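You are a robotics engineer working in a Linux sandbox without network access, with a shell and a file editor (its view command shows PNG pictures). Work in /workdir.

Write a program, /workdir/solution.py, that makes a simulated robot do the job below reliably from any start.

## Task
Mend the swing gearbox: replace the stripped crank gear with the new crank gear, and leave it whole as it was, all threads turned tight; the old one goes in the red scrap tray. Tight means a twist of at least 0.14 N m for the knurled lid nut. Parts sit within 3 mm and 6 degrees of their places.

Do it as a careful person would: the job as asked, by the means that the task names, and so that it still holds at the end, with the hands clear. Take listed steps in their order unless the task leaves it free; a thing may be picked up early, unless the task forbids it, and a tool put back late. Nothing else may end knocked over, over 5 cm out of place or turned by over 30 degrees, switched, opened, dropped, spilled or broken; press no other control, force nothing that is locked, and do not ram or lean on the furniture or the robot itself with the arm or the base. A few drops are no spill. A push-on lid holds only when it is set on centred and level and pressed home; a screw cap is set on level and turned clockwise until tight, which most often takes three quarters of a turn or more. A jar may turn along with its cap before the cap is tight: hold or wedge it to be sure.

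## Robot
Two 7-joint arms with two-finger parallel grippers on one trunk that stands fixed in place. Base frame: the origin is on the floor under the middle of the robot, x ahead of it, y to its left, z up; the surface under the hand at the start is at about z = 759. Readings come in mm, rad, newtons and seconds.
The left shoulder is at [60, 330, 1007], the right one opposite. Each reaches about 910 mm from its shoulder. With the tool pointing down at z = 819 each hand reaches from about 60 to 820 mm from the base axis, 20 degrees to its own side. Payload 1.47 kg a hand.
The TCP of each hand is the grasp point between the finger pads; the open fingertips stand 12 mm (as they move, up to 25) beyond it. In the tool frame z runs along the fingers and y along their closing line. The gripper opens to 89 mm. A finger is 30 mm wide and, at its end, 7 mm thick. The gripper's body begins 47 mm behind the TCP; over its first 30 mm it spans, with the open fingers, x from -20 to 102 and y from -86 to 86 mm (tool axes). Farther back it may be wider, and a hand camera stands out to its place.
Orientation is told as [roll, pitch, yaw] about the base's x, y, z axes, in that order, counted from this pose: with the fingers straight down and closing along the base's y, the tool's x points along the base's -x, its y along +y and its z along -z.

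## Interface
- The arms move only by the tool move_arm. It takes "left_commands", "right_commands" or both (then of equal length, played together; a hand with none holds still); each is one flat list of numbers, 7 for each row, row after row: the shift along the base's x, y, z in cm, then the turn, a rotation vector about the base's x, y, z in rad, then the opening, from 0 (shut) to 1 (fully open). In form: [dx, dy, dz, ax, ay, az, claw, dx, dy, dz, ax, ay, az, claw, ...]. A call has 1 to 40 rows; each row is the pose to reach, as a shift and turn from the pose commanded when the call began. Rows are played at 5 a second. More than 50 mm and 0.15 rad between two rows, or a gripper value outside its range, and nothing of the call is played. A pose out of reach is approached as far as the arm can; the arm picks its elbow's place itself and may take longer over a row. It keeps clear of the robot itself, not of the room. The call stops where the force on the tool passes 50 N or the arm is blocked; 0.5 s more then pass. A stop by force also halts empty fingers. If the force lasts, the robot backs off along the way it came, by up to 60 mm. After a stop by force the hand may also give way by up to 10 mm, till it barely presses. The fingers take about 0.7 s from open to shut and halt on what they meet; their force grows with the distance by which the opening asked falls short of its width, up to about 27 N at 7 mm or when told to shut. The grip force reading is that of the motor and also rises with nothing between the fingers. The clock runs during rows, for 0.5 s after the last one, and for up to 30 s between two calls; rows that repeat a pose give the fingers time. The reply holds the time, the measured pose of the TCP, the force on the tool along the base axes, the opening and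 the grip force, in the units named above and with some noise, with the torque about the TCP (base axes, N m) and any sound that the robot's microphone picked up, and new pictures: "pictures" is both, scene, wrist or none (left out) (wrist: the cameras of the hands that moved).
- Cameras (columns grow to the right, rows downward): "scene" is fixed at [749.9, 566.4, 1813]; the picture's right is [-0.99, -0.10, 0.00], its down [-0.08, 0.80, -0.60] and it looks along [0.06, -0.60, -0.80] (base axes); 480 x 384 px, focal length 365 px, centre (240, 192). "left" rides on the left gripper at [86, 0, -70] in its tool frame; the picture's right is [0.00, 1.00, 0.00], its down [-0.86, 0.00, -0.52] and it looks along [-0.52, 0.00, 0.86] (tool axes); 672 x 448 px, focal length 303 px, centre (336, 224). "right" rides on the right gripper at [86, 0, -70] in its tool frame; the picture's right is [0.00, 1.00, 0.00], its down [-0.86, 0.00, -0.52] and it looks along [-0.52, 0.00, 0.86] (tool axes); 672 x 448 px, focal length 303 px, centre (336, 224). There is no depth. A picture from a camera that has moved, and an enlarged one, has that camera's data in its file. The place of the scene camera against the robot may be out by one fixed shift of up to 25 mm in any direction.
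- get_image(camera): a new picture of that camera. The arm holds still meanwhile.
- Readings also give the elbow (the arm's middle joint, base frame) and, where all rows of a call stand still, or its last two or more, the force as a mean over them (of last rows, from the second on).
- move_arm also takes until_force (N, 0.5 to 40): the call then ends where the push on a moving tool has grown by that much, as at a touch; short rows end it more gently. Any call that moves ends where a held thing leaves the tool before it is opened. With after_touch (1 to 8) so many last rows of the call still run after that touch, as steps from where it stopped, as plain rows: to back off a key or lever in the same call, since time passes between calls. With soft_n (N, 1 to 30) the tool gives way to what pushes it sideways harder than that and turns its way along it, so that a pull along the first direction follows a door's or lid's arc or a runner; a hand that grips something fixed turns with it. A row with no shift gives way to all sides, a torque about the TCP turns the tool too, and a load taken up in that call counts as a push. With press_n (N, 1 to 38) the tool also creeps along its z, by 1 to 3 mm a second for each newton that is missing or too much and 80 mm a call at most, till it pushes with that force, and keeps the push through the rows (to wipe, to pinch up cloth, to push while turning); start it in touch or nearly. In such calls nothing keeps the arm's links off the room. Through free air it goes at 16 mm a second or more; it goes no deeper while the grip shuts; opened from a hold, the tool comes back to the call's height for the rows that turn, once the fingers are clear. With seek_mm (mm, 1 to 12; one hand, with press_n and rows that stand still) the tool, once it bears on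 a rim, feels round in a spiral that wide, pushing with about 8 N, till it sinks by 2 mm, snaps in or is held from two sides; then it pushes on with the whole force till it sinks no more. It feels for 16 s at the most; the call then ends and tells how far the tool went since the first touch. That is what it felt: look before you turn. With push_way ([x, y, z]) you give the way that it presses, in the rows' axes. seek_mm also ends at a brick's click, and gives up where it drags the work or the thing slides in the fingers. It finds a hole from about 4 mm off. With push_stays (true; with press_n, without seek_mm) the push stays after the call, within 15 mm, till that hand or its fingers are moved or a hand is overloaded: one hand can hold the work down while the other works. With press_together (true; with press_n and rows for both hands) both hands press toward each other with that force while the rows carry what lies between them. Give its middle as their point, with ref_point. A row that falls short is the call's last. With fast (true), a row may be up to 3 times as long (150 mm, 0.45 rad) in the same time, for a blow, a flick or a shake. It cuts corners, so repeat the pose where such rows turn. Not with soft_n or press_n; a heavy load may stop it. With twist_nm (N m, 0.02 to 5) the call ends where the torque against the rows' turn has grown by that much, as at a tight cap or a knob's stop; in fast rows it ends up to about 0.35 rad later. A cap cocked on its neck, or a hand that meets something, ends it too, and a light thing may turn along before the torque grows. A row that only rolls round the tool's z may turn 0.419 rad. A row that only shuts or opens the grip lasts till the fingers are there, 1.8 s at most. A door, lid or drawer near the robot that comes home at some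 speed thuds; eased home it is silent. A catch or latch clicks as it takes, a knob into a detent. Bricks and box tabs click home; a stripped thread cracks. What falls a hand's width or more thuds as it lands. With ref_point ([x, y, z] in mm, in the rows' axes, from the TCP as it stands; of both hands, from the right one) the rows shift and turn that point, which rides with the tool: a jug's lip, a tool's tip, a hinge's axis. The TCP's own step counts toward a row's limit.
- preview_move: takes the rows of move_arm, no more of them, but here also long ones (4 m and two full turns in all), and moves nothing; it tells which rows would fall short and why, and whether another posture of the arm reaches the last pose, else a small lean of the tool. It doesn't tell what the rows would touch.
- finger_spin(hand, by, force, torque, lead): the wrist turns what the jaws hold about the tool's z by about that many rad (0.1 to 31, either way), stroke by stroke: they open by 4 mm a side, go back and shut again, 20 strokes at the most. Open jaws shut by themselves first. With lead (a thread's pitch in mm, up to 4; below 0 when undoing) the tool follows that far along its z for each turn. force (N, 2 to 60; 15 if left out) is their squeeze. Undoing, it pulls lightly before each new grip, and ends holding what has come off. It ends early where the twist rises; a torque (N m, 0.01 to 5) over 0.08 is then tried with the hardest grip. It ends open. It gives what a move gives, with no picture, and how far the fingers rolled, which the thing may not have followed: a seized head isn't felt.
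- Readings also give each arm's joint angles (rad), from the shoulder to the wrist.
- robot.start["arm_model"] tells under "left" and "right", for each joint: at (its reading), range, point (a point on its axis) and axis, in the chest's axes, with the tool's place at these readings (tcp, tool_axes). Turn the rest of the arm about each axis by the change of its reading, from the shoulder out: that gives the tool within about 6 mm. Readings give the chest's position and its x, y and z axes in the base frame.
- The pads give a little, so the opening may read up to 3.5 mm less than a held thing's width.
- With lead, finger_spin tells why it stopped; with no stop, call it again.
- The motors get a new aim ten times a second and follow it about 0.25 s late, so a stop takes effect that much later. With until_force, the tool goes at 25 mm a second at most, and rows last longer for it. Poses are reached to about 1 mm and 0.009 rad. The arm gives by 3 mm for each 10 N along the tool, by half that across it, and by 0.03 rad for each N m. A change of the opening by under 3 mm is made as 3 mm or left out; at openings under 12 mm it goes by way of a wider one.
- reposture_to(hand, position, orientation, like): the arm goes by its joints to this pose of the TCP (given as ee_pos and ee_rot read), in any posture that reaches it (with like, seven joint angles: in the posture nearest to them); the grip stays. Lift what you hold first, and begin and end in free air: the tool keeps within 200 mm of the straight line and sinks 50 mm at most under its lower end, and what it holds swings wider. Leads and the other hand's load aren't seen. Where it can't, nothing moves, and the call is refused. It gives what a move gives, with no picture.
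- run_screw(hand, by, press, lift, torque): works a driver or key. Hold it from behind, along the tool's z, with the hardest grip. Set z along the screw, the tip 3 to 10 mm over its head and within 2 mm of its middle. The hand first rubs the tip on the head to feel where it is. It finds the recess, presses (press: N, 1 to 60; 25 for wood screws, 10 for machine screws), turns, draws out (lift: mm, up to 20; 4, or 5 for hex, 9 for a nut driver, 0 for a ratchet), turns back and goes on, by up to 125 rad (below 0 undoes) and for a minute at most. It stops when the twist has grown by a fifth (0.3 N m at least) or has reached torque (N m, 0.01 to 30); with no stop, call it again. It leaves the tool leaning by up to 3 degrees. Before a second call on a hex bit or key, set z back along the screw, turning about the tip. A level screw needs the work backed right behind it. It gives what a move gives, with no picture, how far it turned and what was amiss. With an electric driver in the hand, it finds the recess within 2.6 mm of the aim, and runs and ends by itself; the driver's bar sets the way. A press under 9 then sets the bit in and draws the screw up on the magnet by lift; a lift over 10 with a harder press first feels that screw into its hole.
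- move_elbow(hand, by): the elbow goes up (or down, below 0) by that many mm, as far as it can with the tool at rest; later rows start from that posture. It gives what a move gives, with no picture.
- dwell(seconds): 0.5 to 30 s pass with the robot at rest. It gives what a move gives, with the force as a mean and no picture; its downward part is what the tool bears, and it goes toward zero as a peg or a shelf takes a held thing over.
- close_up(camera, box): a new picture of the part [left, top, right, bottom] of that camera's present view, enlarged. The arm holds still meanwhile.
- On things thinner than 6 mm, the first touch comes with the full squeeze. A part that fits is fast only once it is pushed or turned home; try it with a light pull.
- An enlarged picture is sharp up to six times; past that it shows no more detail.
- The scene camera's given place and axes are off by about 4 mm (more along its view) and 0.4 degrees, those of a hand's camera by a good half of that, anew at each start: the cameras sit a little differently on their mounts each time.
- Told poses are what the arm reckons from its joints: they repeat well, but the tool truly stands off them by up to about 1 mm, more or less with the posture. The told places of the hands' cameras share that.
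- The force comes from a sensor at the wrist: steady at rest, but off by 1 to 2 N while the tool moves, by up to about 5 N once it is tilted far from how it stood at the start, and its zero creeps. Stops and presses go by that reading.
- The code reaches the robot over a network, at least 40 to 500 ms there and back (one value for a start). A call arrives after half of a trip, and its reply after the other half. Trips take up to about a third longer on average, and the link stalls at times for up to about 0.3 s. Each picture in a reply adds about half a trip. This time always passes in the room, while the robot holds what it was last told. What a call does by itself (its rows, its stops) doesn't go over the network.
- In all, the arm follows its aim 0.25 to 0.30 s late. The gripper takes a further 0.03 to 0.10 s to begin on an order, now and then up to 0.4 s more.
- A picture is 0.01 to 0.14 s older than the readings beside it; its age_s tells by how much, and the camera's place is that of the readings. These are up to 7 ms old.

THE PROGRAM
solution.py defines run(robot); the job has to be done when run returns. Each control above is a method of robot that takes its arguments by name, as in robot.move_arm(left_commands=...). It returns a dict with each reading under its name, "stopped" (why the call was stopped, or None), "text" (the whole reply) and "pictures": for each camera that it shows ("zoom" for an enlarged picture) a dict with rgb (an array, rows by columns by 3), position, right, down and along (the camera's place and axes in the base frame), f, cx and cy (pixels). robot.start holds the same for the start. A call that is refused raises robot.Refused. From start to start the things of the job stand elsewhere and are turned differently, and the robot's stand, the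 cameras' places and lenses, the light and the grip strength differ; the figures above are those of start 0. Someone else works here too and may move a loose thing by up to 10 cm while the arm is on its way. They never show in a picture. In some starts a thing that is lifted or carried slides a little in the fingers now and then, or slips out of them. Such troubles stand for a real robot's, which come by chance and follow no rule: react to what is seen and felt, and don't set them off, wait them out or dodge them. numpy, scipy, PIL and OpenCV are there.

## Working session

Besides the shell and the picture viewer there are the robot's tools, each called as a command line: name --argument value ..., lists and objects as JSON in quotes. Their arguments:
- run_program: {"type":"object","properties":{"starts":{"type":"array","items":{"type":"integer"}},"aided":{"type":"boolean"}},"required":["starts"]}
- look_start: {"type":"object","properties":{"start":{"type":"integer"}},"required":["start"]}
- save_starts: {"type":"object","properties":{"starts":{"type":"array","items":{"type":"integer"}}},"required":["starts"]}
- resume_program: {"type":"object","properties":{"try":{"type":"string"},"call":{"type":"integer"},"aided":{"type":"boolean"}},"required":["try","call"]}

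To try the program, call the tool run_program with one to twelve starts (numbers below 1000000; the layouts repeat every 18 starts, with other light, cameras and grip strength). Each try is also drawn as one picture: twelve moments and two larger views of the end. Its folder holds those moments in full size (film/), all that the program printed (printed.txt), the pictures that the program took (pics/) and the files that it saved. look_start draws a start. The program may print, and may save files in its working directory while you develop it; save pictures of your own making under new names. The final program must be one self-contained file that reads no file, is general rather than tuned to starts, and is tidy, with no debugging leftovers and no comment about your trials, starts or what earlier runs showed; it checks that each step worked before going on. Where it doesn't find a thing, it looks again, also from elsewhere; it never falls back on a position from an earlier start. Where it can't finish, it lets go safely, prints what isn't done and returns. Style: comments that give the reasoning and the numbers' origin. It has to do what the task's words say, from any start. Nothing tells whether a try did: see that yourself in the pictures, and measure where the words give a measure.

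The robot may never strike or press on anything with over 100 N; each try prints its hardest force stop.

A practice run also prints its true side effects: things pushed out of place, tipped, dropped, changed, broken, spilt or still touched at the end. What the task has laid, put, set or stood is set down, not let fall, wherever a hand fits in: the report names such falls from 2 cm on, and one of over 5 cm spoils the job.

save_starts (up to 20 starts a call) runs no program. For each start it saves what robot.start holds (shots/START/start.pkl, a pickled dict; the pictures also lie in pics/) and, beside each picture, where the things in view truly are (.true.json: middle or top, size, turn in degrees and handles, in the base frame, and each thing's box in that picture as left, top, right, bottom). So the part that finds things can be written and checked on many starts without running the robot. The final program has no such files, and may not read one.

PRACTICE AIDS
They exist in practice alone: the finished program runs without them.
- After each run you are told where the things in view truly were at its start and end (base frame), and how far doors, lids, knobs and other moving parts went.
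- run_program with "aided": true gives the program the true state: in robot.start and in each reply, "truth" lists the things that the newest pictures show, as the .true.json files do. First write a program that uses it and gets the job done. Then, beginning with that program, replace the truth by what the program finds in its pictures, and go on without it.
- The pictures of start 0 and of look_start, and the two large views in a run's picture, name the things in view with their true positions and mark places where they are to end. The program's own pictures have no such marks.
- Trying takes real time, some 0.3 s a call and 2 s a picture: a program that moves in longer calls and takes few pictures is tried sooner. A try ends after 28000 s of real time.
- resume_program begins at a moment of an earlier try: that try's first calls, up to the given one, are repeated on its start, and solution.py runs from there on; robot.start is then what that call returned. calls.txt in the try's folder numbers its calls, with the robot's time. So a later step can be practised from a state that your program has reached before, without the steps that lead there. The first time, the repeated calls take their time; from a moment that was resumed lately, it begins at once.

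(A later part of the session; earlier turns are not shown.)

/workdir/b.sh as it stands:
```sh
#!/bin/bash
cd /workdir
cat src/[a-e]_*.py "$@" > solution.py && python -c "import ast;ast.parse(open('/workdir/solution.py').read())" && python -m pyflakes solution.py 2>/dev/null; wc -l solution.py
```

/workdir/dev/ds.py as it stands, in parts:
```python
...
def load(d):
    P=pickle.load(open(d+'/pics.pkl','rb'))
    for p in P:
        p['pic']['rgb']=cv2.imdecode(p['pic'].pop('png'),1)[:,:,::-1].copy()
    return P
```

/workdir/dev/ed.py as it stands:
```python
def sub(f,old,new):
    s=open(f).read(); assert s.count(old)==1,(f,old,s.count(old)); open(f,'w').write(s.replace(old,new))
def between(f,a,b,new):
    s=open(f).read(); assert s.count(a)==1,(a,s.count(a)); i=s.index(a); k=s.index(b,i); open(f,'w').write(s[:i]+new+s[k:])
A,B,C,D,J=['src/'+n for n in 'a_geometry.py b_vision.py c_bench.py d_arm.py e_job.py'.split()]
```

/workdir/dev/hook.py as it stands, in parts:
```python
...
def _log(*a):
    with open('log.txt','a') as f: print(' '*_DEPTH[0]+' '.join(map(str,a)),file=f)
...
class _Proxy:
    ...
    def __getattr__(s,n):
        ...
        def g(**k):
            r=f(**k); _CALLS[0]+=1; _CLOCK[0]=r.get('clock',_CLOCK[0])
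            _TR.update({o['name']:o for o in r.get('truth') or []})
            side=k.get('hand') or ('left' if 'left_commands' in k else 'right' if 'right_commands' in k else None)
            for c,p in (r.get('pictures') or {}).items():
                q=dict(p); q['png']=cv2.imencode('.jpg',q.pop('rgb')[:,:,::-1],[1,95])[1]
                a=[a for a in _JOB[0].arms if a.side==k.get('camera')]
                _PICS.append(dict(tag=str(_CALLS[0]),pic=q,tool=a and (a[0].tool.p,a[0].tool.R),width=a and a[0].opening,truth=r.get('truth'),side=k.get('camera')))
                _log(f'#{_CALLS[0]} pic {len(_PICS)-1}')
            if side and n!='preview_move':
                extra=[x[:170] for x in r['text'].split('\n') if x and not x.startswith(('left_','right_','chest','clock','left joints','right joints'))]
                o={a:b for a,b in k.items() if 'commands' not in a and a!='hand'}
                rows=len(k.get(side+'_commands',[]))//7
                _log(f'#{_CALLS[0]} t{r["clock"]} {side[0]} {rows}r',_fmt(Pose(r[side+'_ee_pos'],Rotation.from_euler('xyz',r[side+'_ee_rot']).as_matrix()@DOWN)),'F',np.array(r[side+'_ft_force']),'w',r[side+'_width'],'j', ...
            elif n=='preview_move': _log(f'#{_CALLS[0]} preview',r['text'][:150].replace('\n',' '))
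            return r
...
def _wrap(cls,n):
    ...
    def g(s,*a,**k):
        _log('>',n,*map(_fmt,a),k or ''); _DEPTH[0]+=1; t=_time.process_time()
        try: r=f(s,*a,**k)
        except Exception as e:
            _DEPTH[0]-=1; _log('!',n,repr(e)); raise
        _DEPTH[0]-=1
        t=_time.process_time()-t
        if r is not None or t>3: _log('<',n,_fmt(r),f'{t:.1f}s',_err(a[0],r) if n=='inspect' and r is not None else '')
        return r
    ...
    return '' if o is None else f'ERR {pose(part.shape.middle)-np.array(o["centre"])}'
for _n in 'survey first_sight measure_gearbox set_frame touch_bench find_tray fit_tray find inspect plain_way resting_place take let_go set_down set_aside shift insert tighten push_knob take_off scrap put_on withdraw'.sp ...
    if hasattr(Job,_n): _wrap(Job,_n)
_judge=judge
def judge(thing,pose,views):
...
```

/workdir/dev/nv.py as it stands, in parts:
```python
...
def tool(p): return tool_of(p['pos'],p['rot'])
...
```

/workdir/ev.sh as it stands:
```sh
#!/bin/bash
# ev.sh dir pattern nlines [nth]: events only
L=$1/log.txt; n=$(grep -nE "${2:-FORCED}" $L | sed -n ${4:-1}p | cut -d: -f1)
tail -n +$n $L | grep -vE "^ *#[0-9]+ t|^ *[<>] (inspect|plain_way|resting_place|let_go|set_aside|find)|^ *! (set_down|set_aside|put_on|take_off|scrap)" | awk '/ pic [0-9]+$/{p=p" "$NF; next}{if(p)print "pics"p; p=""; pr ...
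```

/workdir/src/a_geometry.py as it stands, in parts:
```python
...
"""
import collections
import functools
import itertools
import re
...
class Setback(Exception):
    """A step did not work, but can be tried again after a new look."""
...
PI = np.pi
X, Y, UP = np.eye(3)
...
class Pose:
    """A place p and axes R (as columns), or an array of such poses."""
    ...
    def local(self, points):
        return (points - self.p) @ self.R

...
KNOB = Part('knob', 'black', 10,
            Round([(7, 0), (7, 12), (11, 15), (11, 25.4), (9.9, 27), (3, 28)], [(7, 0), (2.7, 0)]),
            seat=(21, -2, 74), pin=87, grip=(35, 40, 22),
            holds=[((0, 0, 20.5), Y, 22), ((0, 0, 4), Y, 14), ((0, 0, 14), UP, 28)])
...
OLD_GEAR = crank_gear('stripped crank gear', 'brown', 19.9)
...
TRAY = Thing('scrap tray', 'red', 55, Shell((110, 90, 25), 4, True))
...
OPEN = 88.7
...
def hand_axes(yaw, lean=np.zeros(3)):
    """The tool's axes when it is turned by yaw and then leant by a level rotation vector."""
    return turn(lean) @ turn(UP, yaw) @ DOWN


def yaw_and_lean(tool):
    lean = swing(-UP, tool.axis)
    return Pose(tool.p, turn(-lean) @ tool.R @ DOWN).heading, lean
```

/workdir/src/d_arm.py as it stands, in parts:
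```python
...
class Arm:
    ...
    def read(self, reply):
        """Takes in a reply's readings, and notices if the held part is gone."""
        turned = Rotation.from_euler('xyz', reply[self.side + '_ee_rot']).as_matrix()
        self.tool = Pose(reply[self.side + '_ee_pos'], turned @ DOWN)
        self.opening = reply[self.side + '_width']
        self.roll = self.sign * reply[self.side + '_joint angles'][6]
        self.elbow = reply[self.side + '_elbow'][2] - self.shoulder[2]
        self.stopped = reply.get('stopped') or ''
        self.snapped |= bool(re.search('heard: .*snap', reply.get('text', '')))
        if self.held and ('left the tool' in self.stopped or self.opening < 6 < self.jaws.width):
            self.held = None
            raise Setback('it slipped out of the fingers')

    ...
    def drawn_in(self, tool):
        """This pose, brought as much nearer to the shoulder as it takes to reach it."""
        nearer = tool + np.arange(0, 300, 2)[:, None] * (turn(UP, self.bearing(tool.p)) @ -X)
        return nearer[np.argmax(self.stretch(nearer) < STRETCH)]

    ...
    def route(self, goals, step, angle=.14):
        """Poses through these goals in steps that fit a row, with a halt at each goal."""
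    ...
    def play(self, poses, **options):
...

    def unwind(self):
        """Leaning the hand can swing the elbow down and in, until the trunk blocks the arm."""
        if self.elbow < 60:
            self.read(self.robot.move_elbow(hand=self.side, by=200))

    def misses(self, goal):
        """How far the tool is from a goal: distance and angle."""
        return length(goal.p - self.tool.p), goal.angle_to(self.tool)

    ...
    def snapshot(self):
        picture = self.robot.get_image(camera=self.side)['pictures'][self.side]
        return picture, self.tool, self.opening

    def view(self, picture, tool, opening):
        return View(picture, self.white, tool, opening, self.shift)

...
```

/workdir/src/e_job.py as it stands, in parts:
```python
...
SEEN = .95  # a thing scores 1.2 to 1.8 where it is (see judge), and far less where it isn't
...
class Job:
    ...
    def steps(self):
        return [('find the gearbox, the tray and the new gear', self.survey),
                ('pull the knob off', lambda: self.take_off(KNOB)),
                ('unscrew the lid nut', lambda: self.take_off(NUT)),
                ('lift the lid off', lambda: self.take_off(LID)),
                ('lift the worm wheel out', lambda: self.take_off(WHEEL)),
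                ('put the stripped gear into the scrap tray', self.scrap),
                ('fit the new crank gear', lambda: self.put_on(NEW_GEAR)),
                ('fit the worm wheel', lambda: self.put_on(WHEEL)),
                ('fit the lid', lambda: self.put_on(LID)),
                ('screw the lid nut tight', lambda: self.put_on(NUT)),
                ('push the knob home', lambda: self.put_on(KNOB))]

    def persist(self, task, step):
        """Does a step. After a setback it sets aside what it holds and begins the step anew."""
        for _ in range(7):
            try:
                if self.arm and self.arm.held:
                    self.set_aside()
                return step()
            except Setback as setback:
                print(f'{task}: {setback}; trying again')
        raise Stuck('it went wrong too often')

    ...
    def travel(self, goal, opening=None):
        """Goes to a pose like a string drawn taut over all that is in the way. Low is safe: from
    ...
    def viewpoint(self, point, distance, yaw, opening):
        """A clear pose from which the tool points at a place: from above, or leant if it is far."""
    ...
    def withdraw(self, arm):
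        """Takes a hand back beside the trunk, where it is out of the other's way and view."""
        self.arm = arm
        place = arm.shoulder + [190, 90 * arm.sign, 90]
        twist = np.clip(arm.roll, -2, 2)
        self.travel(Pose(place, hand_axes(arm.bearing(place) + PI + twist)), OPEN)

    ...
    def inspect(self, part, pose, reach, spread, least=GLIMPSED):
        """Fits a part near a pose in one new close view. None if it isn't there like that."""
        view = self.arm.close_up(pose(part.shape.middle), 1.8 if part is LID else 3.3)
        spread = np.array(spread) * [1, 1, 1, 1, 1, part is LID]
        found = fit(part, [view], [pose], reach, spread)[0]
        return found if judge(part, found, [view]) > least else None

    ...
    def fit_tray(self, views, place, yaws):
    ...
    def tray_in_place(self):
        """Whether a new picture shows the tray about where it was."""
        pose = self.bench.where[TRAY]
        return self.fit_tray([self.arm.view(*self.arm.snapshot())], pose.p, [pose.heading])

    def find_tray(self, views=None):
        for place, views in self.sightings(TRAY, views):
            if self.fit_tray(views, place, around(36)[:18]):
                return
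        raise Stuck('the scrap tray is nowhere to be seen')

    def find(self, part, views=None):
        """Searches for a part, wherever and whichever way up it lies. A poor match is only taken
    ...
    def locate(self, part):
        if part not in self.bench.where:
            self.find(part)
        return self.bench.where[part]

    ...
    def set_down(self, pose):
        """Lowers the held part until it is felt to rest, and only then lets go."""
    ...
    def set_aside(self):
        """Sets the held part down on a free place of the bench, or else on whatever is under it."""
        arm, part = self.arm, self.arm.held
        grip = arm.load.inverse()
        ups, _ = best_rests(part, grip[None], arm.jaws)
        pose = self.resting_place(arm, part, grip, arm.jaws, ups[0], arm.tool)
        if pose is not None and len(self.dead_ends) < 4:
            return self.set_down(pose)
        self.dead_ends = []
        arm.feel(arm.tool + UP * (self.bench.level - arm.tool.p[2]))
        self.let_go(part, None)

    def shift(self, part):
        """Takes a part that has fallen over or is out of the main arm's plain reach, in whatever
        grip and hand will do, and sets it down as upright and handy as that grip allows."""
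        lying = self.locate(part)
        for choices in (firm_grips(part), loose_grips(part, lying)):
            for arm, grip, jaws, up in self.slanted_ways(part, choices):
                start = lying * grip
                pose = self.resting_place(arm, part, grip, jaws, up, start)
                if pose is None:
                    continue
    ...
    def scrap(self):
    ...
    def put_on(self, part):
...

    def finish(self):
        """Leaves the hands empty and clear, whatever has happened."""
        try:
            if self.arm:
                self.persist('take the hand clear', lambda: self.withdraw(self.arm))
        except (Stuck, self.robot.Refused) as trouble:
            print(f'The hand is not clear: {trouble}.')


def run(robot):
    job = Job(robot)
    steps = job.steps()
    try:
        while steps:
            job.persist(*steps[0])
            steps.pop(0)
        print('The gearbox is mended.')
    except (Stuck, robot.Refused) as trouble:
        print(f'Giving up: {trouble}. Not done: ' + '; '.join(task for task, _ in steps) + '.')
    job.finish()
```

```bash
cd /workdir && n=$(grep -n "the arm was stopped" runs/060_start101/log.txt | head -1 | cut -d: -f1); tail -n +$((n-1)) runs/060_start101/log.txt | grep -E "^ *#" | head -9 | cut -c1-420; echo; grep -E "^ *#[0-9]+ t[0-9.]+ r " runs/060_start101/log.txt | awk 'NR%3==0' | head -40 | sed -E 's/F \[[^]]*\]//; s/\{.*//; s/ +/ /g' | cut -c1-130; grep -n "reposture" -r dev/*.py | head -3; python - <<'EOF'
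import pickle,numpy as np
s=pickle.load(open('/workdir/shots/11/start.pkl','rb'))
for side in ('left','right'):
    m=s['arm_model'][side]
    print(side,[ (j['at'],j['range']) for j in m['joints']] if 'joints' in m else m)
EOF
```

```text
   #137 t432.2 r 17r <[637.9  15.4 834.5] yaw -52 lean 0> F [ 0.  -0.5  0.3] w 55.9 j [-1.45  1.63 -1.22] e 41  ['right hand out of reach, approached as far as the arm can: row 13 (row 13: joint 1 at its end (1 is at the shoulder); short by 6.0 mm and 0.017 rad)']
  #138 t433.4 r 0r <[636.9  15.5 833.1] yaw -51 lean 0> F [ 0.6 -0.5 -0.3] w 55.9 j [-1.41  1.61 -1.22] e 45 {'by': 200} ['right hand out of reach, approached as far as the arm can: row 1']
  #139 t434.3 r 8r <[635.3  17.4 832.6] yaw -49 lean 0> F [ 0.4  0.1 -0.2] w 55.9 j [-1.41  1.61 -1.25] e 45  ['right hand out of reach, approached as far as the arm can: row 1 (row 1: joint 1 at its end (1 is at the shoulder); short by 8.0 mm and 0.087 rad)']
  #140 t435.5 r 0r <[635.4  17.4 832.4] yaw -49 lean 0> F [ 0.3 -0.4 -0.3] w 55.9 j [-1.41  1.61 -1.25] e 45 {'by': 200} ['right hand out of reach, approached as far as the arm can: row 1']
  #141 t436.3 r 7r <[635.3  18.2 831.1] yaw -50 lean 0> F [ 0.2 -0.2 -0.5] w 55.9 j [-1.41  1.61 -1.24] e 44  ['right hand out of reach, approached as far as the arm can: row 1 (row 1: joint 1 at its end (1 is at the shoulder); short by 10.0 mm and 0.087 rad)']
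  #142 t437.5 r 0r <[635.2  18.2 831.2] yaw -50 lean 0> F [ 0.2 -0.2 -0.5] w 55.9 j [-1.41  1.61 -1.24] e 44 {'by': 200} ['right hand out of reach, approached as far as the arm can: row 1']
  #143 t438.4 r 10r <[636.4  18.5 831.1] yaw -52 lean 0> F [ 0.3 -0.2 -0.4] w 55.9 j [-1.41  1.61 -1.2 ] e 44  ['right hand out of reach, approached as far as the arm can: row 1 (row 1: joint 1 at its end (1 is at the shoulder); short by 5.0 mm and 0.105 rad)']
 #144 t442.8 r 25r <[636.   18.5 784.9] yaw -52 lean 0> F [0.1 0.  0.4] w 55.9 j [-1.45  1.54 -1.19] e 25 {'until_force': 3} ["stopped in row 18 (right hand): the force on the tool changed by as much as was asked; the commanded pose now lies on the row's line, as far along as the tool got"]
 #145 t444.0 r 10r <[636.   18.6 784.8] yaw -52 lean 0> F [ 0.1 -0.3  0.9] w 55.9 j [-1.44  1.54 -1.2 ] e 25 {'until_force': 7} ["stopped in row 3 (right hand): the force on the tool changed by as much as was asked; the commanded pose now lies on the row's line, as far along as the tool got"]

 #6 t11.0 r 4r <[ 561.5 -174.5 1049.5] yaw -87 lean 0> w 88.8 j [ 0.27 1.4 -1.5 ] e 273 
 #12 t24.1 r 17r <[558.5 -77.3 914.2] yaw 86 lean 0> w 88.8 j [0.95 1.4 1.53] e 167 
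 #16 t35.6 r 4r <[ 480.4 -130.8 783.6] yaw -90 lean 0> w 0.0 j [ 0.6 0.7 -1.56] e 245 
 #20 t47.4 r 17r <[519.3 139.9 846.9] yaw -134 lean 0> w 88.8 j [ 0.75 1.26 -0.36] e 137 
 #26 t68.5 r 2r <[ 558.7 -112.8 897.9] yaw -90 lean 0> w 39.6 j [ 0.46 1.06 -1.48] e 243 
 #29 t74.6 r 3r <[ 558.2 -113.2 868.4] yaw -90 lean 0> w 22.1 j [ 0.51 1. -1.51] e 235 
 #32 t81.8 r 4r <[ 614.3 -122.9 868.3] yaw -97 lean 0> w 0.0 j [ 0.59 1.11 -1.45] e 202 
 #36 t86.8 r 4r <[ 560. -42.4 1050.1] yaw -90 lean 0> w 88.8 j [ 0.41 1.51 -1.3 ] e 241 
 #42 t101.2 r 17r <[ 694.1 -198.4 852.7] yaw -168 lean 0> w 88.8 j [ 0.83 1.29 -0.4 ] e 137 
 #51 t119.4 r 2r <[ 702.1 -203.9 822.4] yaw 164 lean 11> w 29.5 j [ 0.98 1. -0.02] e 127 
 #54 t125.2 r 5r <[ 707.4 -205.7 802.5] yaw 165 lean 11> w 13.2 j [ 0.99 0.97 -0.03] e 119 
 #57 t133.1 r 13r <[ 686.9 -176. 786.8] yaw 91 lean 8> w 13.2 j [1.15 1.27 1.22] e 102 
 #60 t137.1 r 3r <[ 686.4 -181.5 830.7] yaw 91 lean 8> w 30.0 j [1.09 1.32 1.24] e 123 
 #64 t146.0 r 4r <[ 560.2 -42.5 1049. ] yaw -90 lean 0> w 88.8 j [ 0.41 1.51 -1.3 ] e 240 
 #70 t158.6 r 16r <[ 688. -147.5 852.7] yaw -164 lean 0> w 88.8 j [ 0.82 1.3 -0.39] e 134 
 #101 t232.0 r 28r <[560.6 -54.6 908.3] yaw -90 lean 0> w 36.4 j [-0.64 1.21 -0.67] e 213 
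 #105 t236.4 r 4r <[560.2 -55.2 893.4] yaw -90 lean 0> w 36.4 j [-0.65 1.16 -0.66] e 211 
 #108 t366.8 r 0r <[559.5 -55.9 872.6] yaw 41 lean 1> w 21.1 j [-1.18 1.46 -2.69] e 114 
 #111 t370.7 r 2r <[559.2 -55.7 883.7] yaw 41 lean 1> w 21.1 j [-1.16 1.48 -2.7 ] e 118 
 #114 t379.4 r 2r <[570.3 -1.9 870.8] yaw -142 lean 1> w 0.0 j [-0.83 1.24 0.37] e 166 
 #119 t385.4 r 4r <[ 560.5 -166.9 1048.9] yaw -90 lean 0> w 88.8 j [-0.89 1.72 -0.68] e 190 
 #125 t401.6 r 21r <[570.9 -10.1 852.9] yaw 92 lean 0> w 88.8 j [-0.78 1.18 2.54] e 172 
 #130 t417.6 r 4r <[561. -91.6 871.3] yaw -90 lean 0> w 71.5 j [-1.12 1.43 -0.47] e 128 
 #133 t423.5 r 12r <[560.9 -91.6 840.8] yaw -90 lean 0> w 71.5 j [-1.18 1.38 -0.46] e 114 
 #136 t428.9 r 2r <[560.5 -91.6 870.4] yaw -90 lean 0> w 55.9 j [-1.13 1.42 -0.47] e 126 
 #139 t434.3 r 8r <[635.3 17.4 832.6] yaw -49 lean 0> w 55.9 j [-1.41 1.61 -1.25] e 45 ['right hand out of reach, approached as fa
 #142 t437.5 r 0r <[635.2 18.2 831.2] yaw -50 lean 0> w 55.9 j [-1.41 1.61 -1.24] e 44 
 #145 t444.0 r 10r <[636. 18.6 784.8] yaw -52 lean 0> w 55.9 j [-1.44 1.54 -1.2 ] e 25 
 #148 t447.6 r 0r <[636.7 18. 829.8] yaw -53 lean 0> w 72.5 j [-1.36 1.57 -1.2 ] e 51 
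 #151 t450.4 r 2r <[637.3 15. 856. ] yaw -53 lean 1> w 72.5 j [-1.36 1.62 -1.2 ] e 59 ['right hand out of reach, approached as far
 #154 t454.7 r 7r <[ 536.9 64.6 1048.3] yaw -90 lean 6> w 88.8 j [-1.09 1.72 -0.39] e 162 
 #160 t461.7 r 9r <[636.3 -8.9 940.9] yaw -36 lean 0> w 88.8 j [-1.25 1.74 -1.56] e 101 ['right hand out of reach, approached as f
left {'at': [1.4282, -0.40247, -0.83723, 2.01935, -0.29932, 1.40621, -2.45952], 'range': [[-3.05433, 3.05433], [-2.02458, 2.05949], [-3.05433, 3.05433], [-0.05236, 3.15905], [-3.05433, 3.05433], [-1.65806, 3.10669], [-3.05433, 3.05433]], 'point': [[60.0, 330.0, 0.0], [60.0, 330.0, 0.0], [43.7, 443.6, 269.6], [86.9, 417.1, 283.4], [372.9, 214.1, 300.7], [372.9, 214.1, 300.7], [431.9, 166.1, 203.8]], 'axis': [[0.0, 0.0, -1.0], [0.9898, 0.1421, 0.0], [0.0557, -0.3877, -0.9201], [0.5655, 0.7717, -0.291], [-0.7656, 0.6224, 0.1627], [0.6308, 0.7759, -0.0001], [-0.0008, 0.0008, 1.0]], 'slides': [False, False, False, False, False, False, False], 'tcp': [432.0, 166.0, 54.0], 'tool_axes': [[-1.0, 0.0005, -0.0008], [0.0005, 1.0, -0.0008], [0.0008, -0.0008, -1.0]]}
right {'at': [1.33326, -0.66497, -0.76899, 2.16875, -0.44593, 1.49383, -2.42234], 'range': [[-3.05433, 3.05433], [-2.02458, 2.05949], [-3.05433, 3.05433], [-0.05236, 3.15905], [-3.05433, 3.05433], [-1.65806, 3.10669], [-3.05433, 3.05433]], 'point': [[60.0, -330.0, 0.0], [60.0, -330.0, 0.0], [17.5, -505.7, 230.6], [59.9, -485.5, 253.8], [342.9, -282.1, 297.4], [342.9, -282.1, 297.4], [400.2, -232.1, 200.4]], 'axis': [[0.0, 0.0, 1.0], [-0.9719, 0.2353, 0.0], [-0.1452, -0.5997, 0.7869], [-0.5696, 0.701, 0.4291], [0.7503, 0.6566, -0.0766], [-0.6586, 0.7525, -0.001], [0.0008, -0.0006, -1.0]], 'slides': [False, False, False, False, False, False, False], 'tcp': [400.3, -232.2, 50.6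], 'tool_axes': [[-1.0, 0.0004, -0.0008], [0.0004, 1.0, -0.0006], [0.0008, -0.0006, -1.0]]}
```

```bash
cd /workdir && cat > /tmp/exp.py <<'EOF'

def run(robot):
    job=Job(robot); J={}
    rd=Arm.read
    def read(s,r):
        rd(s,r); J[s.side]=(np.round(r[s.side+'_joint angles'],2).tolist(),np.round(r[s.side+'_elbow']).tolist())
    Arm.read=read
    for arm in job.arms:
        s=arm.side; print(s,'start',arm.tool.p,robot.start[s+'_joint angles'])
        work=Pose([560,-90,900],hand_axes(-PI/2))
        for twist in (None,2,-2):
            if twist is not None: arm.roll=twist
            job.withdraw(arm); print(' out',*J[s])
            if s=='left' and twist is None: job.withdraw(job.arms[1]); job.arm=arm
            job.travel(Pose([560,-90,1050],work.R)); job.travel(work); print(' back',*J[s])
        job.withdraw(arm)
        r=robot.reposture_to(hand=s,position=robot.start[s+'_ee_pos'],orientation=robot.start[s+'_ee_rot'],like=robot.start[s+'_joint angles'])
        arm.read(r); print(' re',*J[s],r['clock'],[l for l in r['text'].split('\n') if not l.startswith(('left_','right_','chest','clock'))])
        job.withdraw(arm)
EOF
./b.sh /tmp/exp.py
```

```text
1758 solution.py
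```

run_program --starts '[101]' --aided true

```text
start 101: the program ran to its end; ended at 88 s after 25 calls; force stops 0; side effects: none; picture: runs/061_start101/film.png
truly, at the start (base frame, mm): new crank gear middle [516.0, 151.0, 772.0], turned 71.0 degrees; gearbox lid middle [560.0, -92.0, 823.0], turned -90.0 degrees; knurled lid nut middle [560.0, -55.0, 841.0], turned -90.0 degrees; swing knob middle [558.0, -113.0, 847.0], turned -90.0 degrees; swing scrap top [470.0, -16.0, 763.0], turned -102.0 degrees; red scrap tray middle [470.0, -16.0, 771.0], turned -102.0 degrees
truly, at the end (base frame, mm): new crank gear middle [516.0, 151.0, 772.0], turned 71.0 degrees; gearbox lid middle [560.0, -92.0, 823.0], turned -90.0 degrees; knurled lid nut middle [560.0, -55.0, 841.0], turned -90.0 degrees; swing knob middle [558.0, -113.0, 847.0], turned -90.0 degrees; swing scrap top [470.0, -16.0, 763.0], turned -102.0 degrees
truly, parts that move: press ram slides from 0 (shut) to 44 (open) mm: -0 at the start, -0 to -0 on the way, -0 at the end
left start [ 377.4  102.9 1121.1] [0.682, -0.283, -0.052, 1.89, -0.014, 1.532, -2.508]
 out [0.06, -0.96, -0.25, 2.36, -0.21, 1.72, -1.68] [-149.0, 356.0, 1218.0]
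 back [0.27, 0.81, 0.69, 1.22, -0.5, 1.28, 2.52] [283.0, 233.0, 1179.0]
 out [-0.49, -0.91, 0.03, 2.37, 0.02, 1.68, 1.97] [-115.0, 236.0, 1229.0]
 back [0.24, 0.84, 0.76, 1.2, -0.55, 1.31, 2.54] [287.0, 236.0, 1175.0]
 out [0.76, 1.56, -2.7, 2.22, 0.65, 2.36, 2.85] [287.0, 145.0, 1058.0]
 back [1.26, 1.67, -2.17, 1.18, 1.93, 2.06, 1.78] [191.0, 63.0, 1007.0]
 re [0.7, -0.28, -0.06, 1.89, -0.02, 1.53, -2.5] [38.0, 353.0, 1303.0] 45.8 []
right start [ 250.2 -420.3 1096.3] [1.372, -0.609, -0.756, 2.021, -0.403, 1.588, -2.435]
 out [0.3, -1.02, -0.36, 2.34, -0.31, 1.77, -0.87] [-147.0, -414.0, 1203.0]
 back [0.67, 0.35, -0.26, 1.79, 0.11, 1.01, -1.2] [185.0, -248.0, 1265.0]
 out [0.38, -1.04, -0.39, 2.34, -0.34, 1.79, -1.46] [-145.0, -433.0, 1197.0]
 back [0.65, 0.35, -0.23, 1.79, 0.1, 1.0, -1.19] [186.0, -250.0, 1265.0]
 out [-0.18, -0.92, -0.14, 2.36, -0.11, 1.69, 2.17] [-139.0, -301.0, 1227.0]
 back [0.68, 0.35, -0.26, 1.8, 0.1, 1.0, -1.19] [184.0, -248.0, 1265.0]
 re [1.34, -0.59, -0.74, 2.02, -0.38, 1.58, -2.46] [64.0, -464.0, 1273.0] 85.2 []
```

```bash
cd /workdir && python - <<'EOF'
exec(open('dev/ed.py').read())
sub(D,"""        self.roll = self.sign * reply[self.side + '_joint angles'][6]
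""","""        self.joints = np.array(reply[self.side + '_joint angles'])
        self.roll = self.sign * self.joints[6]
""")
between(D,"    def unwind(self):","    def misses(",'''    def reset(self):
        """Takes the empty hand high over the bench, and there back to the arm's first posture."""
        place, angles, joints = (self.robot.start[self.side + reading]
                                 for reading in ('_ee_pos', '_ee_rot', '_joint angles'))
        high = self.drawn_in(self.tool + UP * (place[2] - self.tool.p[2]))
        self.play(self.route([high], step=45))
        if self.tool.p[2] > place[2] - 100:  # on its way by the joints it may sink by 50 mm
            with contextlib.suppress(self.robot.Refused):
                self.read(self.robot.reposture_to(hand=self.side, position=place,
                                                  orientation=angles, like=joints))

    def unwind(self):
        """A move close by the shoulder can wind its first and third joint up toward their ends at
        3.05. And leaning the hand can swing the elbow down and in, until the trunk blocks it."""
        if np.abs(self.joints[[0, 2]]).max() > 2.2 and not self.held:
            self.reset()
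        elif self.elbow < 60:
            self.read(self.robot.move_elbow(hand=self.side, by=200))

''')
sub(A,"import collections\n","import collections\nimport contextlib\n")
sub(J,"""            self.arm = arm
            if arm.white is None:
""","""            self.arm = arm
            arm.reset()
            if arm.white is None:
""")
s=open('dev/hook.py').read()
s=s.replace("np.array(r[side+'_joint angles'][4:])","np.array(r[side+'_joint angles'])")
s=s.replace("_judge=judge","_wrap(Arm,'reset')\n_judge=judge")
open('dev/hook.py','w').write(s)
EOF
sed -n '/def reset/,/def misses/p' src/d_arm.py | tail -12; ./b.sh dev/hook.py dev/drophook.py
cat > dev/joints.py <<'EOF'
import sys,re,numpy as np
for d in sys.argv[1:]:
    L=open(d+'/log.txt').read(); out=[]
    for s in 'lr':
        J=np.array([m.split() for m in re.findall(r'#\d+ t[\d.]+ '+s+r' .*? j \[(.*?)\]',L)],float)
        if len(J): out.append(f'{s}{len(J)} j1 {J[:,0].min():.1f}..{J[:,0].max():.1f} j3 {J[:,2].min():.1f}..{J[:,2].max():.1f} j5 {np.abs(J[:,4]).max():.1f}')
    print(d[5:],' | '.join(out),'resets',L.count('> reset'))
EOF
```

```text
                self.read(self.robot.reposture_to(hand=self.side, position=place,
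                                                  orientation=angles, like=joints))

    def unwind(self):
        """A move close by the shoulder can wind its first and third joint up toward their ends at
        3.05. And leaning the hand can swing the elbow down and in, until the trunk blocks it."""
        if np.abs(self.joints[[0, 2]]).max() > 2.2 and not self.held:
            self.reset()
        elif self.elbow < 60:
            self.read(self.robot.move_elbow(hand=self.side, by=200))

    def misses(self, goal):
1875 solution.py
```

run_program --starts '[101]' --aided true

```text
start 101: the program ran to its end; ended at 1649 s after 645 calls; force stops 0; side effects: none; picture: runs/062_start101/film.png
truly, at the start (base frame, mm): new crank gear middle [516.0, 151.0, 772.0], turned 71.0 degrees; gearbox lid middle [560.0, -92.0, 823.0], turned -90.0 degrees; knurled lid nut middle [560.0, -55.0, 841.0], turned -90.0 degrees; swing knob middle [558.0, -113.0, 847.0], turned -90.0 degrees; swing scrap top [470.0, -16.0, 763.0], turned -102.0 degrees; red scrap tray middle [470.0, -16.0, 771.0], turned -102.0 degrees
truly, at the end (base frame, mm): gearbox lid middle [561.0, -92.0, 823.0], turned -90.0 degrees; knurled lid nut middle [560.0, -55.0, 841.0], turned -21.0 degrees; swing knob middle [558.0, -113.0, 847.0], turned -90.0 degrees; stripped crank gear middle [474.0, -9.0, 776.0], turned -76.0 degrees; swing scrap top [474.0, -10.0, 763.0], turned -102.0 degrees
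truly, parts that move: press ram slides from 0 (shut) to 44 (open) mm: -0 at the start, -0 to -0 on the way, -0 at the end; press lever turns from 0 (shut) to 115 (open) degrees: -0 at the start, -0 to -0 on the way, -0 at the end; third second small parts rack drawer slides from 0 (shut) to 125 (open) mm: 0 at the start, 0 to 0 on the way, 0 at the end; bottom left small parts rack drawer slides from 0 (shut) to 125 (open) mm: 0 at the start, 0 to 0 on the way, 0 at the end; bottom second small parts rack drawer slides from 0 (shut) to 125 (open) mm: 0 at the start, 0 to 0 on the way, 0 at the end; third left small parts rack drawer slides from 0 (shut) to 125 (open) mm: 0 at the start, 0 to 0 on the way, 0 at the end
lift the worm wheel out: dropped; the worm wheel will not stand up
put the stripped gear into the scrap tray: dropped; dropped
fit the new crank gear: dropped; the new crank gear is caught; the fingers met something on their way to the new crank gear
The gearbox is mended.
calls 645 clock 1648.8 cpu 305
```

```bash
cd /workdir && python dev/joints.py runs/062*; ./ev.sh runs/062_start101 "FORCED" 200 | grep -vE "^(pics|judge|< (shift|take_off|scrap|put_on))" | cut -c1-140 | head -90
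```

```text
062_start101 l165 j1 -2.3..1.4 j3 -1.3..2.7 j5 2.8 | r292 j1 -0.1..2.5 j3 -2.8..0.6 j5 1.4 resets 16
FORCED DROP worm wheel [ 10.87 28.15 130.57]
> take_off worm wheel 
recognise worm wheel [886.71 104.57 767.2 ] 1.42 <[883. 87.8 780.6] yaw 39 lean 53> ERR [0.44 0.18 0.83]
> shift worm wheel 
> withdraw right 
> reset 
#99 preview every row is in reach
> take worm wheel <[-7.9 12.9 -1.6] hd -152 tilt 53.1> [45.01,29.01] 
> set_down <[667. 13.5 780.3] yaw -15 lean 60> 
recognise worm wheel [678.71 16.82 767.2 ] 1.29 <[668.1 11.3 779.6] yaw 60 lean 52> ERR [-1.33 0. -0.35]
> shift worm wheel 
#130 preview left hand would fall short: row 8, 9, 10, 11, 12, 13, 14, 15, 16 (row 8: joint 7 at its end (1 is at the shoulder); short by 0.
> withdraw left 
> reset 
#134 preview right hand would fall short: row 15, 16, 17, 18 (row 15: joint 7 at its end (1 is at the shoulder); short by 1.0 mm and 1.92 ra
> withdraw right 
> reset 
#138 preview left hand would fall short: row 8, 9, 10, 11, 12, 13, 14, 15, 16, 17, 18, 19, 20 (row 8: joint 7 at its end (1 is at the should
> withdraw left 
> reset 
#142 preview every row is in reach
> take worm wheel <[-15.6 0. -1.2] hd 180 tilt 52.5> [50,34] 
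> set_down <[667.4 11.2 775.7] hd 89 tilt 90.0> 
recognise worm wheel [675.46 26.57 773.7 ] 1.49 <[667.1 10.9 774.1] hd 80 tilt 89.8> ERR [-0.23 0.12 0.13]
> shift worm wheel 
> withdraw right 
> reset 
#174 preview left hand would fall short: row 7, 8, 9, 10, 11, 12, 13, 14, 15, 16, 17, 18, 19 (row 7: joint 7 at its end (1 is at the shoulde
#175 preview left hand would fall short: row 7, 8, 9, 10, 11, 12, 13, 14, 15, 16, 17, 18, 19 (row 7: joint 7 at its end (1 is at the shoulde
> withdraw left 
> reset 
#179 preview right hand would fall short: row 7, 8, 9, 10, 11, 12, 13, 14, 15, 16, 17, 18, 19, 20, 21 (row 7: joint 7 at its end (1 is at th
> withdraw right 
> reset 
#183 preview every row is in reach
> take worm wheel <[-19. 0. 15.9] hd 180 tilt 105.0> [50,34] 
> set_down <[652.9 32. 765.2] hd 15 tilt 45.0> 
recognise worm wheel [665.71 36.32 767.2 ] 1.50 <[652.3 32.9 764.3] hd -59 tilt 41.7> ERR [-1.49 0.59 1.97]
> shift worm wheel 
> withdraw left 
> reset 
#216 preview every row is in reach
> take worm wheel <[-9.7 0. 29. ] yaw -180 lean 45> [50,34] 
> set_down <[661.8 22.4 759.2] hd 0 tilt 0.0> 
> take_off worm wheel 
> scrap 
> take stripped crank gear <[ 0. 0. 38.] yaw 0 lean 0> [28,13] 
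FORCED DROP stripped crank gear [-12.36 -9.72 130.89]
> scrap 
recognise stripped crank gear [545.21 -91.93 812.2 ] 1.57 <[545.8 -81.5 817.8] hd -132 tilt 12.7> ERR [0.9 0.4 0.51]
> shift stripped crank gear 
#254 preview every row is in reach
> take stripped crank gear <[-2. -0.8 35.1] yaw 22 lean 8> [29,13] 
> set_down <[541.6 82. 759.2] hd 150 tilt 0.0> 
FORCED DROP stripped crank gear [-15.88 -19.66 126.54]
! shift Setback('dropped')
> scrap 
recognise stripped crank gear [533.96 -91.93 804.7 ] 1.40 <[536.5 -81.3 814.9] hd -89 tilt 4.6> ERR [ 0.56 0.59 -0.17]
> take stripped crank gear <[ 0. 0. 38.] yaw 0 lean 0> [28,13] 
> fit_tray [v] [470.15 -16.68 759.2 ] [1.36] 
< fit_tray True 0.3s 
> set_down <[469.9 -14.2 763.2] hd -75 tilt 0.0> 
> fit_tray [v] [469.49 -18.04 759.2 ] [1.36] 
< fit_tray True 0.3s 
> put_on new crank gear 
> take new crank gear <[ 0. 0. 38.] yaw 0 lean 0> [28,13] 
> insert new crank gear <[558.3 -85.5 799.2] hd -90 tilt 0.0> 
FORCED DROP new crank gear [-103.27 -18.78 115.86]
! insert Setback('dropped')
> put_on new crank gear 
recognise new crank gear [560.21 -1.93 774.7 ] 0.95 <[549.8 10.8 778.4] yaw -50 lean 57> ERR [0.01 0.57 0.43]
recognise new crank gear [ 428.96 -121.93 782.2 ] 0.41 <[ 423.9 -125.8 797.5] yaw 1 lean 64> ERR [-121.41 -127.63 20.86]
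> reset 
recognise new crank gear [507.71 -88.18 767.2 ] 0.14 <[514.4 -93.9 771.5] hd -168 tilt 62.4> ERR [-54.07 -95.8 6.5 ]
recognise new crank gear [556.46 -50.68 849.7 ] 0.46 <[548.2 -42.3 833.9] hd 92 tilt 103.2> ERR [ -8.65 -31.68 59.93]
recognise new crank gear [ 428.96 -125.68 782.2 ] 0.27 <[ 412.5 -127.4 786.8] hd -5 tilt 88.0> ERR [-131.51 -129.15 16.25]
> reset 
> shift new crank gear 
#363 preview right hand would fall short: row 8, 9, 10, 11, 12, 13, 14, 15, 16, 17, 18, 19 (row 8: joint 7 at its end (1 is at the shoulder)
#364 preview right hand would fall short: row 8, 9, 10, 11, 12, 13, 14, 15, 16, 17, 18, 19 (row 8: joint 7 at its end (1 is at the shoulder)
#365 preview right hand would fall short: row 7, 8, 9, 10, 11, 12, 13, 14, 15, 16, 17, 18, 19 (row 7: joint 7 at its end (1 is at the should
> withdraw right 
> reset 
#369 preview every row is in reach
> take new crank gear <[-15.2 6.3 -6.6] hd 158 tilt 60.0> [52.50,40.50] 
! take Setback('the new crank gear is caught')
! shift Setback('the new crank gear is caught')
> put_on new crank gear 
recognise new crank gear [552.71 -1.93 774.7 ] 0.87 <[546.1 11.7 779.3] yaw -52 lean 59> ERR [ 0.85 -0.18 1.66]
recognise new crank gear [391.46 -46.93 767.2 ] 0.31 <[384.4 -51.4 773.3] hd -178 tilt 103.5> ERR [-154.92 -54.41 -0.73]
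```

```bash
cd /workdir && python - <<'EOF'
exec(open('dev/ed.py').read())
sub(J,"""        self.set_down(pose)
        pose = self.locate(OLD_GEAR)
        yaw = yaw_and_lean(self.arm.tool)[0]
        self.travel(self.viewpoint(pose(OLD_GEAR.shape.middle), 130, yaw, OPEN), OPEN)
        if self.inspect(OLD_GEAR, pose, [8, 8, 0], [2, 2, 0, 0, 0, 0], SEEN) is None:
            self.find(OLD_GEAR)
        if not self.tray_in_place():
            self.find_tray()
        offset = bench.where[TRAY].local(bench.where[OLD_GEAR](OLD_GEAR.shape.middle))
        if (np.abs(offset) > [42, 32, 28]).any():
            raise Setback('the stripped gear does not lie in the tray')
""","""        self.set_down(pose)
        if not self.scrapped():
            raise Setback('the stripped gear does not lie in the tray')

    def scrapped(self):
        \"\"\"Whether new pictures show the stripped gear within the tray's walls.\"\"\"
        where, pose, middle = self.bench.where, self.locate(OLD_GEAR), OLD_GEAR.shape.middle
        self.travel(self.viewpoint(pose(middle), 200, yaw_and_lean(self.arm.tool)[0], OPEN), OPEN)
        if self.inspect(OLD_GEAR, pose, [8, 8, 0], [2, 2, 0, 0, 0, 0], SEEN) is None:
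            self.find(OLD_GEAR)
        if not self.tray_in_place():
            self.find_tray()
        return (np.abs(where[TRAY].local(where[OLD_GEAR](middle))) < [42, 32, 28]).all()
""")
sub(J,"""        pose = self.bench.where[TRAY]
        return self.fit_tray([self.arm.view(*self.arm.snapshot())], pose.p, [pose.heading])
""","""        pose, view = self.bench.where.get(TRAY), self.arm.view(*self.arm.snapshot())
        return pose is not None and self.fit_tray([view], pose.p, [pose.heading])
""")
sub(J,"""                ('push the knob home', lambda: self.put_on(KNOB))]
""","""                ('push the knob home', lambda: self.put_on(KNOB)),
                ('see that the stripped gear is still in the tray', self.review)]
""")
sub(J,"            except Setback as setback:\n","            except (Setback, self.robot.Refused) as setback:\n")
between(J,"    def finish(self):","    job.finish()",'''    def review(self):
        if not self.scrapped():
            self.scrap()

    def finish(self):
        """Leaves the hands empty and clear, whatever has happened."""
        try:
            if self.arm:
                self.persist('take the hand clear', lambda: self.withdraw(self.arm))
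        except Stuck as trouble:
            print(f'The hand is not clear: {trouble}.')


def run(robot):
    job = Job(robot)
    steps = job.steps()
    try:
        while steps:
            job.persist(*steps[0])
            steps.pop(0)
        print('The gearbox is mended.')
    except Exception as trouble:  # of whatever kind, the hand still has to let go safely
        print(f'Giving up: {trouble}. Not done: ' + '; '.join(task for task, _ in steps) + '.')
''')
s=open('dev/hook.py').read()
s=s.replace("scrap put_on withdraw","scrap scrapped put_on withdraw")
s=s.replace("_DEPTH[0]-=1; _log('!',n,repr(e)); raise","_DEPTH[0]-=1; _log('!',n,repr(e),'' if isinstance(e,(Setback,Stuck)) else _tb.format_exc()); raise")
open('dev/hook.py','w').write(s)
EOF
tail -32 src/e_job.py; ./b.sh dev/hook.py
```

```text
        self.travel(home * plain_grip(part, self.spin) + APPROACH * UP, part.jaws.opening)
        pose = self.inspect(part, home, [0, 0, 8], [.5, .5, 3, .04, .04, .03], SEEN)
        if pose is None or length(pose.p - home.p) > 3.5 or pose.tilt > .07:
            del self.bench.where[part]
            raise Setback(f'the {part.name} does not sit right')
        if not fast:
            raise Setback(f'the {part.name} is not fast')

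    def review(self):
        if not self.scrapped():
            self.scrap()

    def finish(self):
        """Leaves the hands empty and clear, whatever has happened."""
        try:
            if self.arm:
                self.persist('take the hand clear', lambda: self.withdraw(self.arm))
        except Stuck as trouble:
            print(f'The hand is not clear: {trouble}.')


def run(robot):
    job = Job(robot)
    steps = job.steps()
    try:
        while steps:
            job.persist(*steps[0])
            steps.pop(0)
        print('The gearbox is mended.')
    except Exception as trouble:  # of whatever kind, the hand still has to let go safely
        print(f'Giving up: {trouble}. Not done: ' + '; '.join(task for task, _ in steps) + '.')
    job.finish()
1848 solution.py
```

run_program --starts '[115]' --aided true

```text
start 115: the program ran to its end; ended at 628 s after 195 calls; force stops 0; side effects: none; picture: runs/063_start115/film.png
truly, at the start (base frame, mm): new crank gear middle [633.0, 100.0, 772.0], turned 24.0 degrees; gearbox lid middle [560.0, -92.0, 823.0], turned -90.0 degrees; knurled lid nut middle [560.0, -55.0, 841.0], turned -90.0 degrees; swing knob middle [558.0, -113.0, 847.0], turned -90.0 degrees; swing scrap top [501.0, 35.0, 763.0], turned -87.0 degrees; red scrap tray middle [501.0, 35.0, 771.0], turned -87.0 degrees
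truly, at the end (base frame, mm): gearbox lid middle [561.0, -92.0, 823.0], turned -90.0 degrees; knurled lid nut middle [560.0, -55.0, 841.0], turned -77.0 degrees; swing knob middle [558.0, -113.0, 847.0], turned -90.0 degrees; stripped crank gear middle [504.0, 29.0, 776.0], turned -90.0 degrees; swing scrap top [501.0, 35.0, 763.0], turned -87.0 degrees
truly, parts that move: press ram slides from 0 (shut) to 44 (open) mm: -0 at the start, -0 to -0 on the way, -0 at the end
The gearbox is mended.
calls 195 clock 627.8 cpu 30
```

```bash
cd /workdir && cat > /tmp/force.py <<'EOF'

_ca=Job.choose_arm
def _choose(s,views):
    _ca(s,views); a=s.main.side
    s.spin=PI
    if s.frame.p[1]>-70: s.main=[x for x in s.arms if x is not s.main][0]
    print('forced',a,'->',s.main.side,s.spin)
Job.choose_arm=_choose
EOF
./b.sh dev/hook.py /tmp/force.py
```

```text
1856 solution.py
```

run_program --starts '[110,118,120]' --aided true

```text
start 110: the program ran to its end; ended at 1270 s after 415 calls; force stops 0; side effects: none; picture: runs/064_start110/film.png
truly, at the start (base frame, mm): new crank gear middle [439.0, -19.0, 772.0], turned 96.0 degrees; gearbox lid middle [510.0, -42.0, 823.0], turned -90.0 degrees; knurled lid nut middle [510.0, -5.0, 841.0], turned -90.0 degrees; swing knob middle [508.0, -63.0, 847.0], turned -90.0 degrees; swing scrap top [484.0, 135.0, 763.0], turned -69.0 degrees; red scrap tray middle [484.0, 135.0, 771.0], turned -69.0 degrees
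truly, at the end (base frame, mm): new crank gear middle [508.0, -36.0, 812.0], turned 91.0 degrees; gearbox lid middle [510.0, -41.0, 823.0], turned -91.0 degrees; knurled lid nut middle [510.0, -5.0, 841.0], turned 10.0 degrees; swing knob middle [508.0, -63.0, 847.0], turned -90.0 degrees; stripped crank gear middle [489.0, 128.0, 776.0], turned -90.0 degrees; swing scrap top [484.0, 135.0, 763.0], turned -69.0 degrees
truly, parts that move: press ram slides from 0 (shut) to 44 (open) mm: -0 at the start, -0 to -0 on the way, -0 at the end; press lever turns from 0 (shut) to 115 (open) degrees: -0 at the start, -0 to -0 on the way, -0 at the end
forced left -> right 3.141592653589793
fit the new crank gear: the new crank gear is not where it was; trying again
fit the lid: the lid does not sit right; trying again
fit the lid: the lid does not sit right; trying again
fit the lid: the lid does not sit right; trying again
fit the lid: the lid does not sit right; trying again
fit the lid: the lid does not sit right; trying again
fit the lid: the lid does not sit right; trying again
The gearbox is mended.
calls 415 clock 1269.6 cpu 137

start 118: the program ran to its end; ended at 652 s after 220 calls; force stops 0; side effects: none; picture: runs/064_start118/film.png
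truly, at the start (base frame, mm): new crank gear middle [493.0, 117.0, 772.0], turned 38.0 degrees; gearbox lid middle [567.0, -58.0, 823.0], turned -45.0 degrees; knurled lid nut middle [541.0, -32.0, 841.0], turned -45.0 degrees; swing knob middle [581.0, -74.0, 847.0], turned -45.0 degrees; swing scrap top [422.0, -20.0, 763.0], turned -92.0 degrees; red scrap tray middle [422.0, -20.0, 771.0], turned -92.0 degrees; sponge middle [495.0, 566.0, 916.0]; new ball bearing middle [686.0, 333.0, 762.0], turned -45.0 degrees; new ball bearing middle [675.0, 371.0, 762.0], turned -45.0 degrees
truly, at the end (base frame, mm): gearbox lid middle [568.0, -58.0, 823.0], turned -45.0 degrees; knurled lid nut middle [541.0, -32.0, 841.0], turned -72.0 degrees; swing knob middle [581.0, -74.0, 847.0], turned -45.0 degrees; stripped crank gear middle [420.0, -12.0, 776.0], turned -60.0 degrees; swing scrap top [422.0, -20.0, 763.0], turned -92.0 degrees; sponge middle [495.0, 566.0, 916.0]; nail brush middle [580.0, 637.0, 917.0], turned -53.0 degrees
truly, parts that move: press ram slides from 0 (shut) to 44 (open) mm: -0 at the start, -0 to -0 on the way, -0 at the end; press lever turns from 0 (shut) to 115 (open) degrees: -0 at the start, -0 to -0 on the way, -0 at the end
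forced right -> left 3.141592653589793
The gearbox is mended.
calls 220 clock 652.2 cpu 28

start 120: the program ran to its end; ended at 630 s after 216 calls; force stops 0; side effects: none; picture: runs/064_start120/film.png
truly, at the start (base frame, mm): new crank gear middle [649.0, 28.0, 772.0], turned -41.0 degrees; gearbox lid middle [610.0, -142.0, 823.0], turned -90.0 degrees; knurled lid nut middle [610.0, -105.0, 841.0], turned -90.0 degrees; swing knob middle [608.0, -163.0, 847.0], turned -90.0 degrees; swing scrap top [531.0, -23.0, 763.0], turned 49.0 degrees; red scrap tray middle [531.0, -23.0, 771.0], turned 49.0 degrees
truly, at the end (base frame, mm): new crank gear middle [608.0, -136.0, 812.0], turned -40.0 degrees; gearbox lid middle [611.0, -142.0, 823.0], turned -90.0 degrees; knurled lid nut middle [610.0, -105.0, 841.0], turned 0.0 degrees; swing knob middle [608.0, -163.0, 847.0], turned -90.0 degrees; stripped crank gear middle [541.0, -16.0, 776.0], turned -90.0 degrees; swing scrap top [531.0, -22.0, 763.0], turned 49.0 degrees
truly, parts that move: press lever turns from 0 (shut) to 115 (open) degrees: -0 at the start, -0 to -0 on the way, -0 at the end
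forced right -> right 3.141592653589793
fit the new crank gear: the new crank gear is not where it was; trying again
The gearbox is mended.
calls 216 clock 629.5 cpu 39
```

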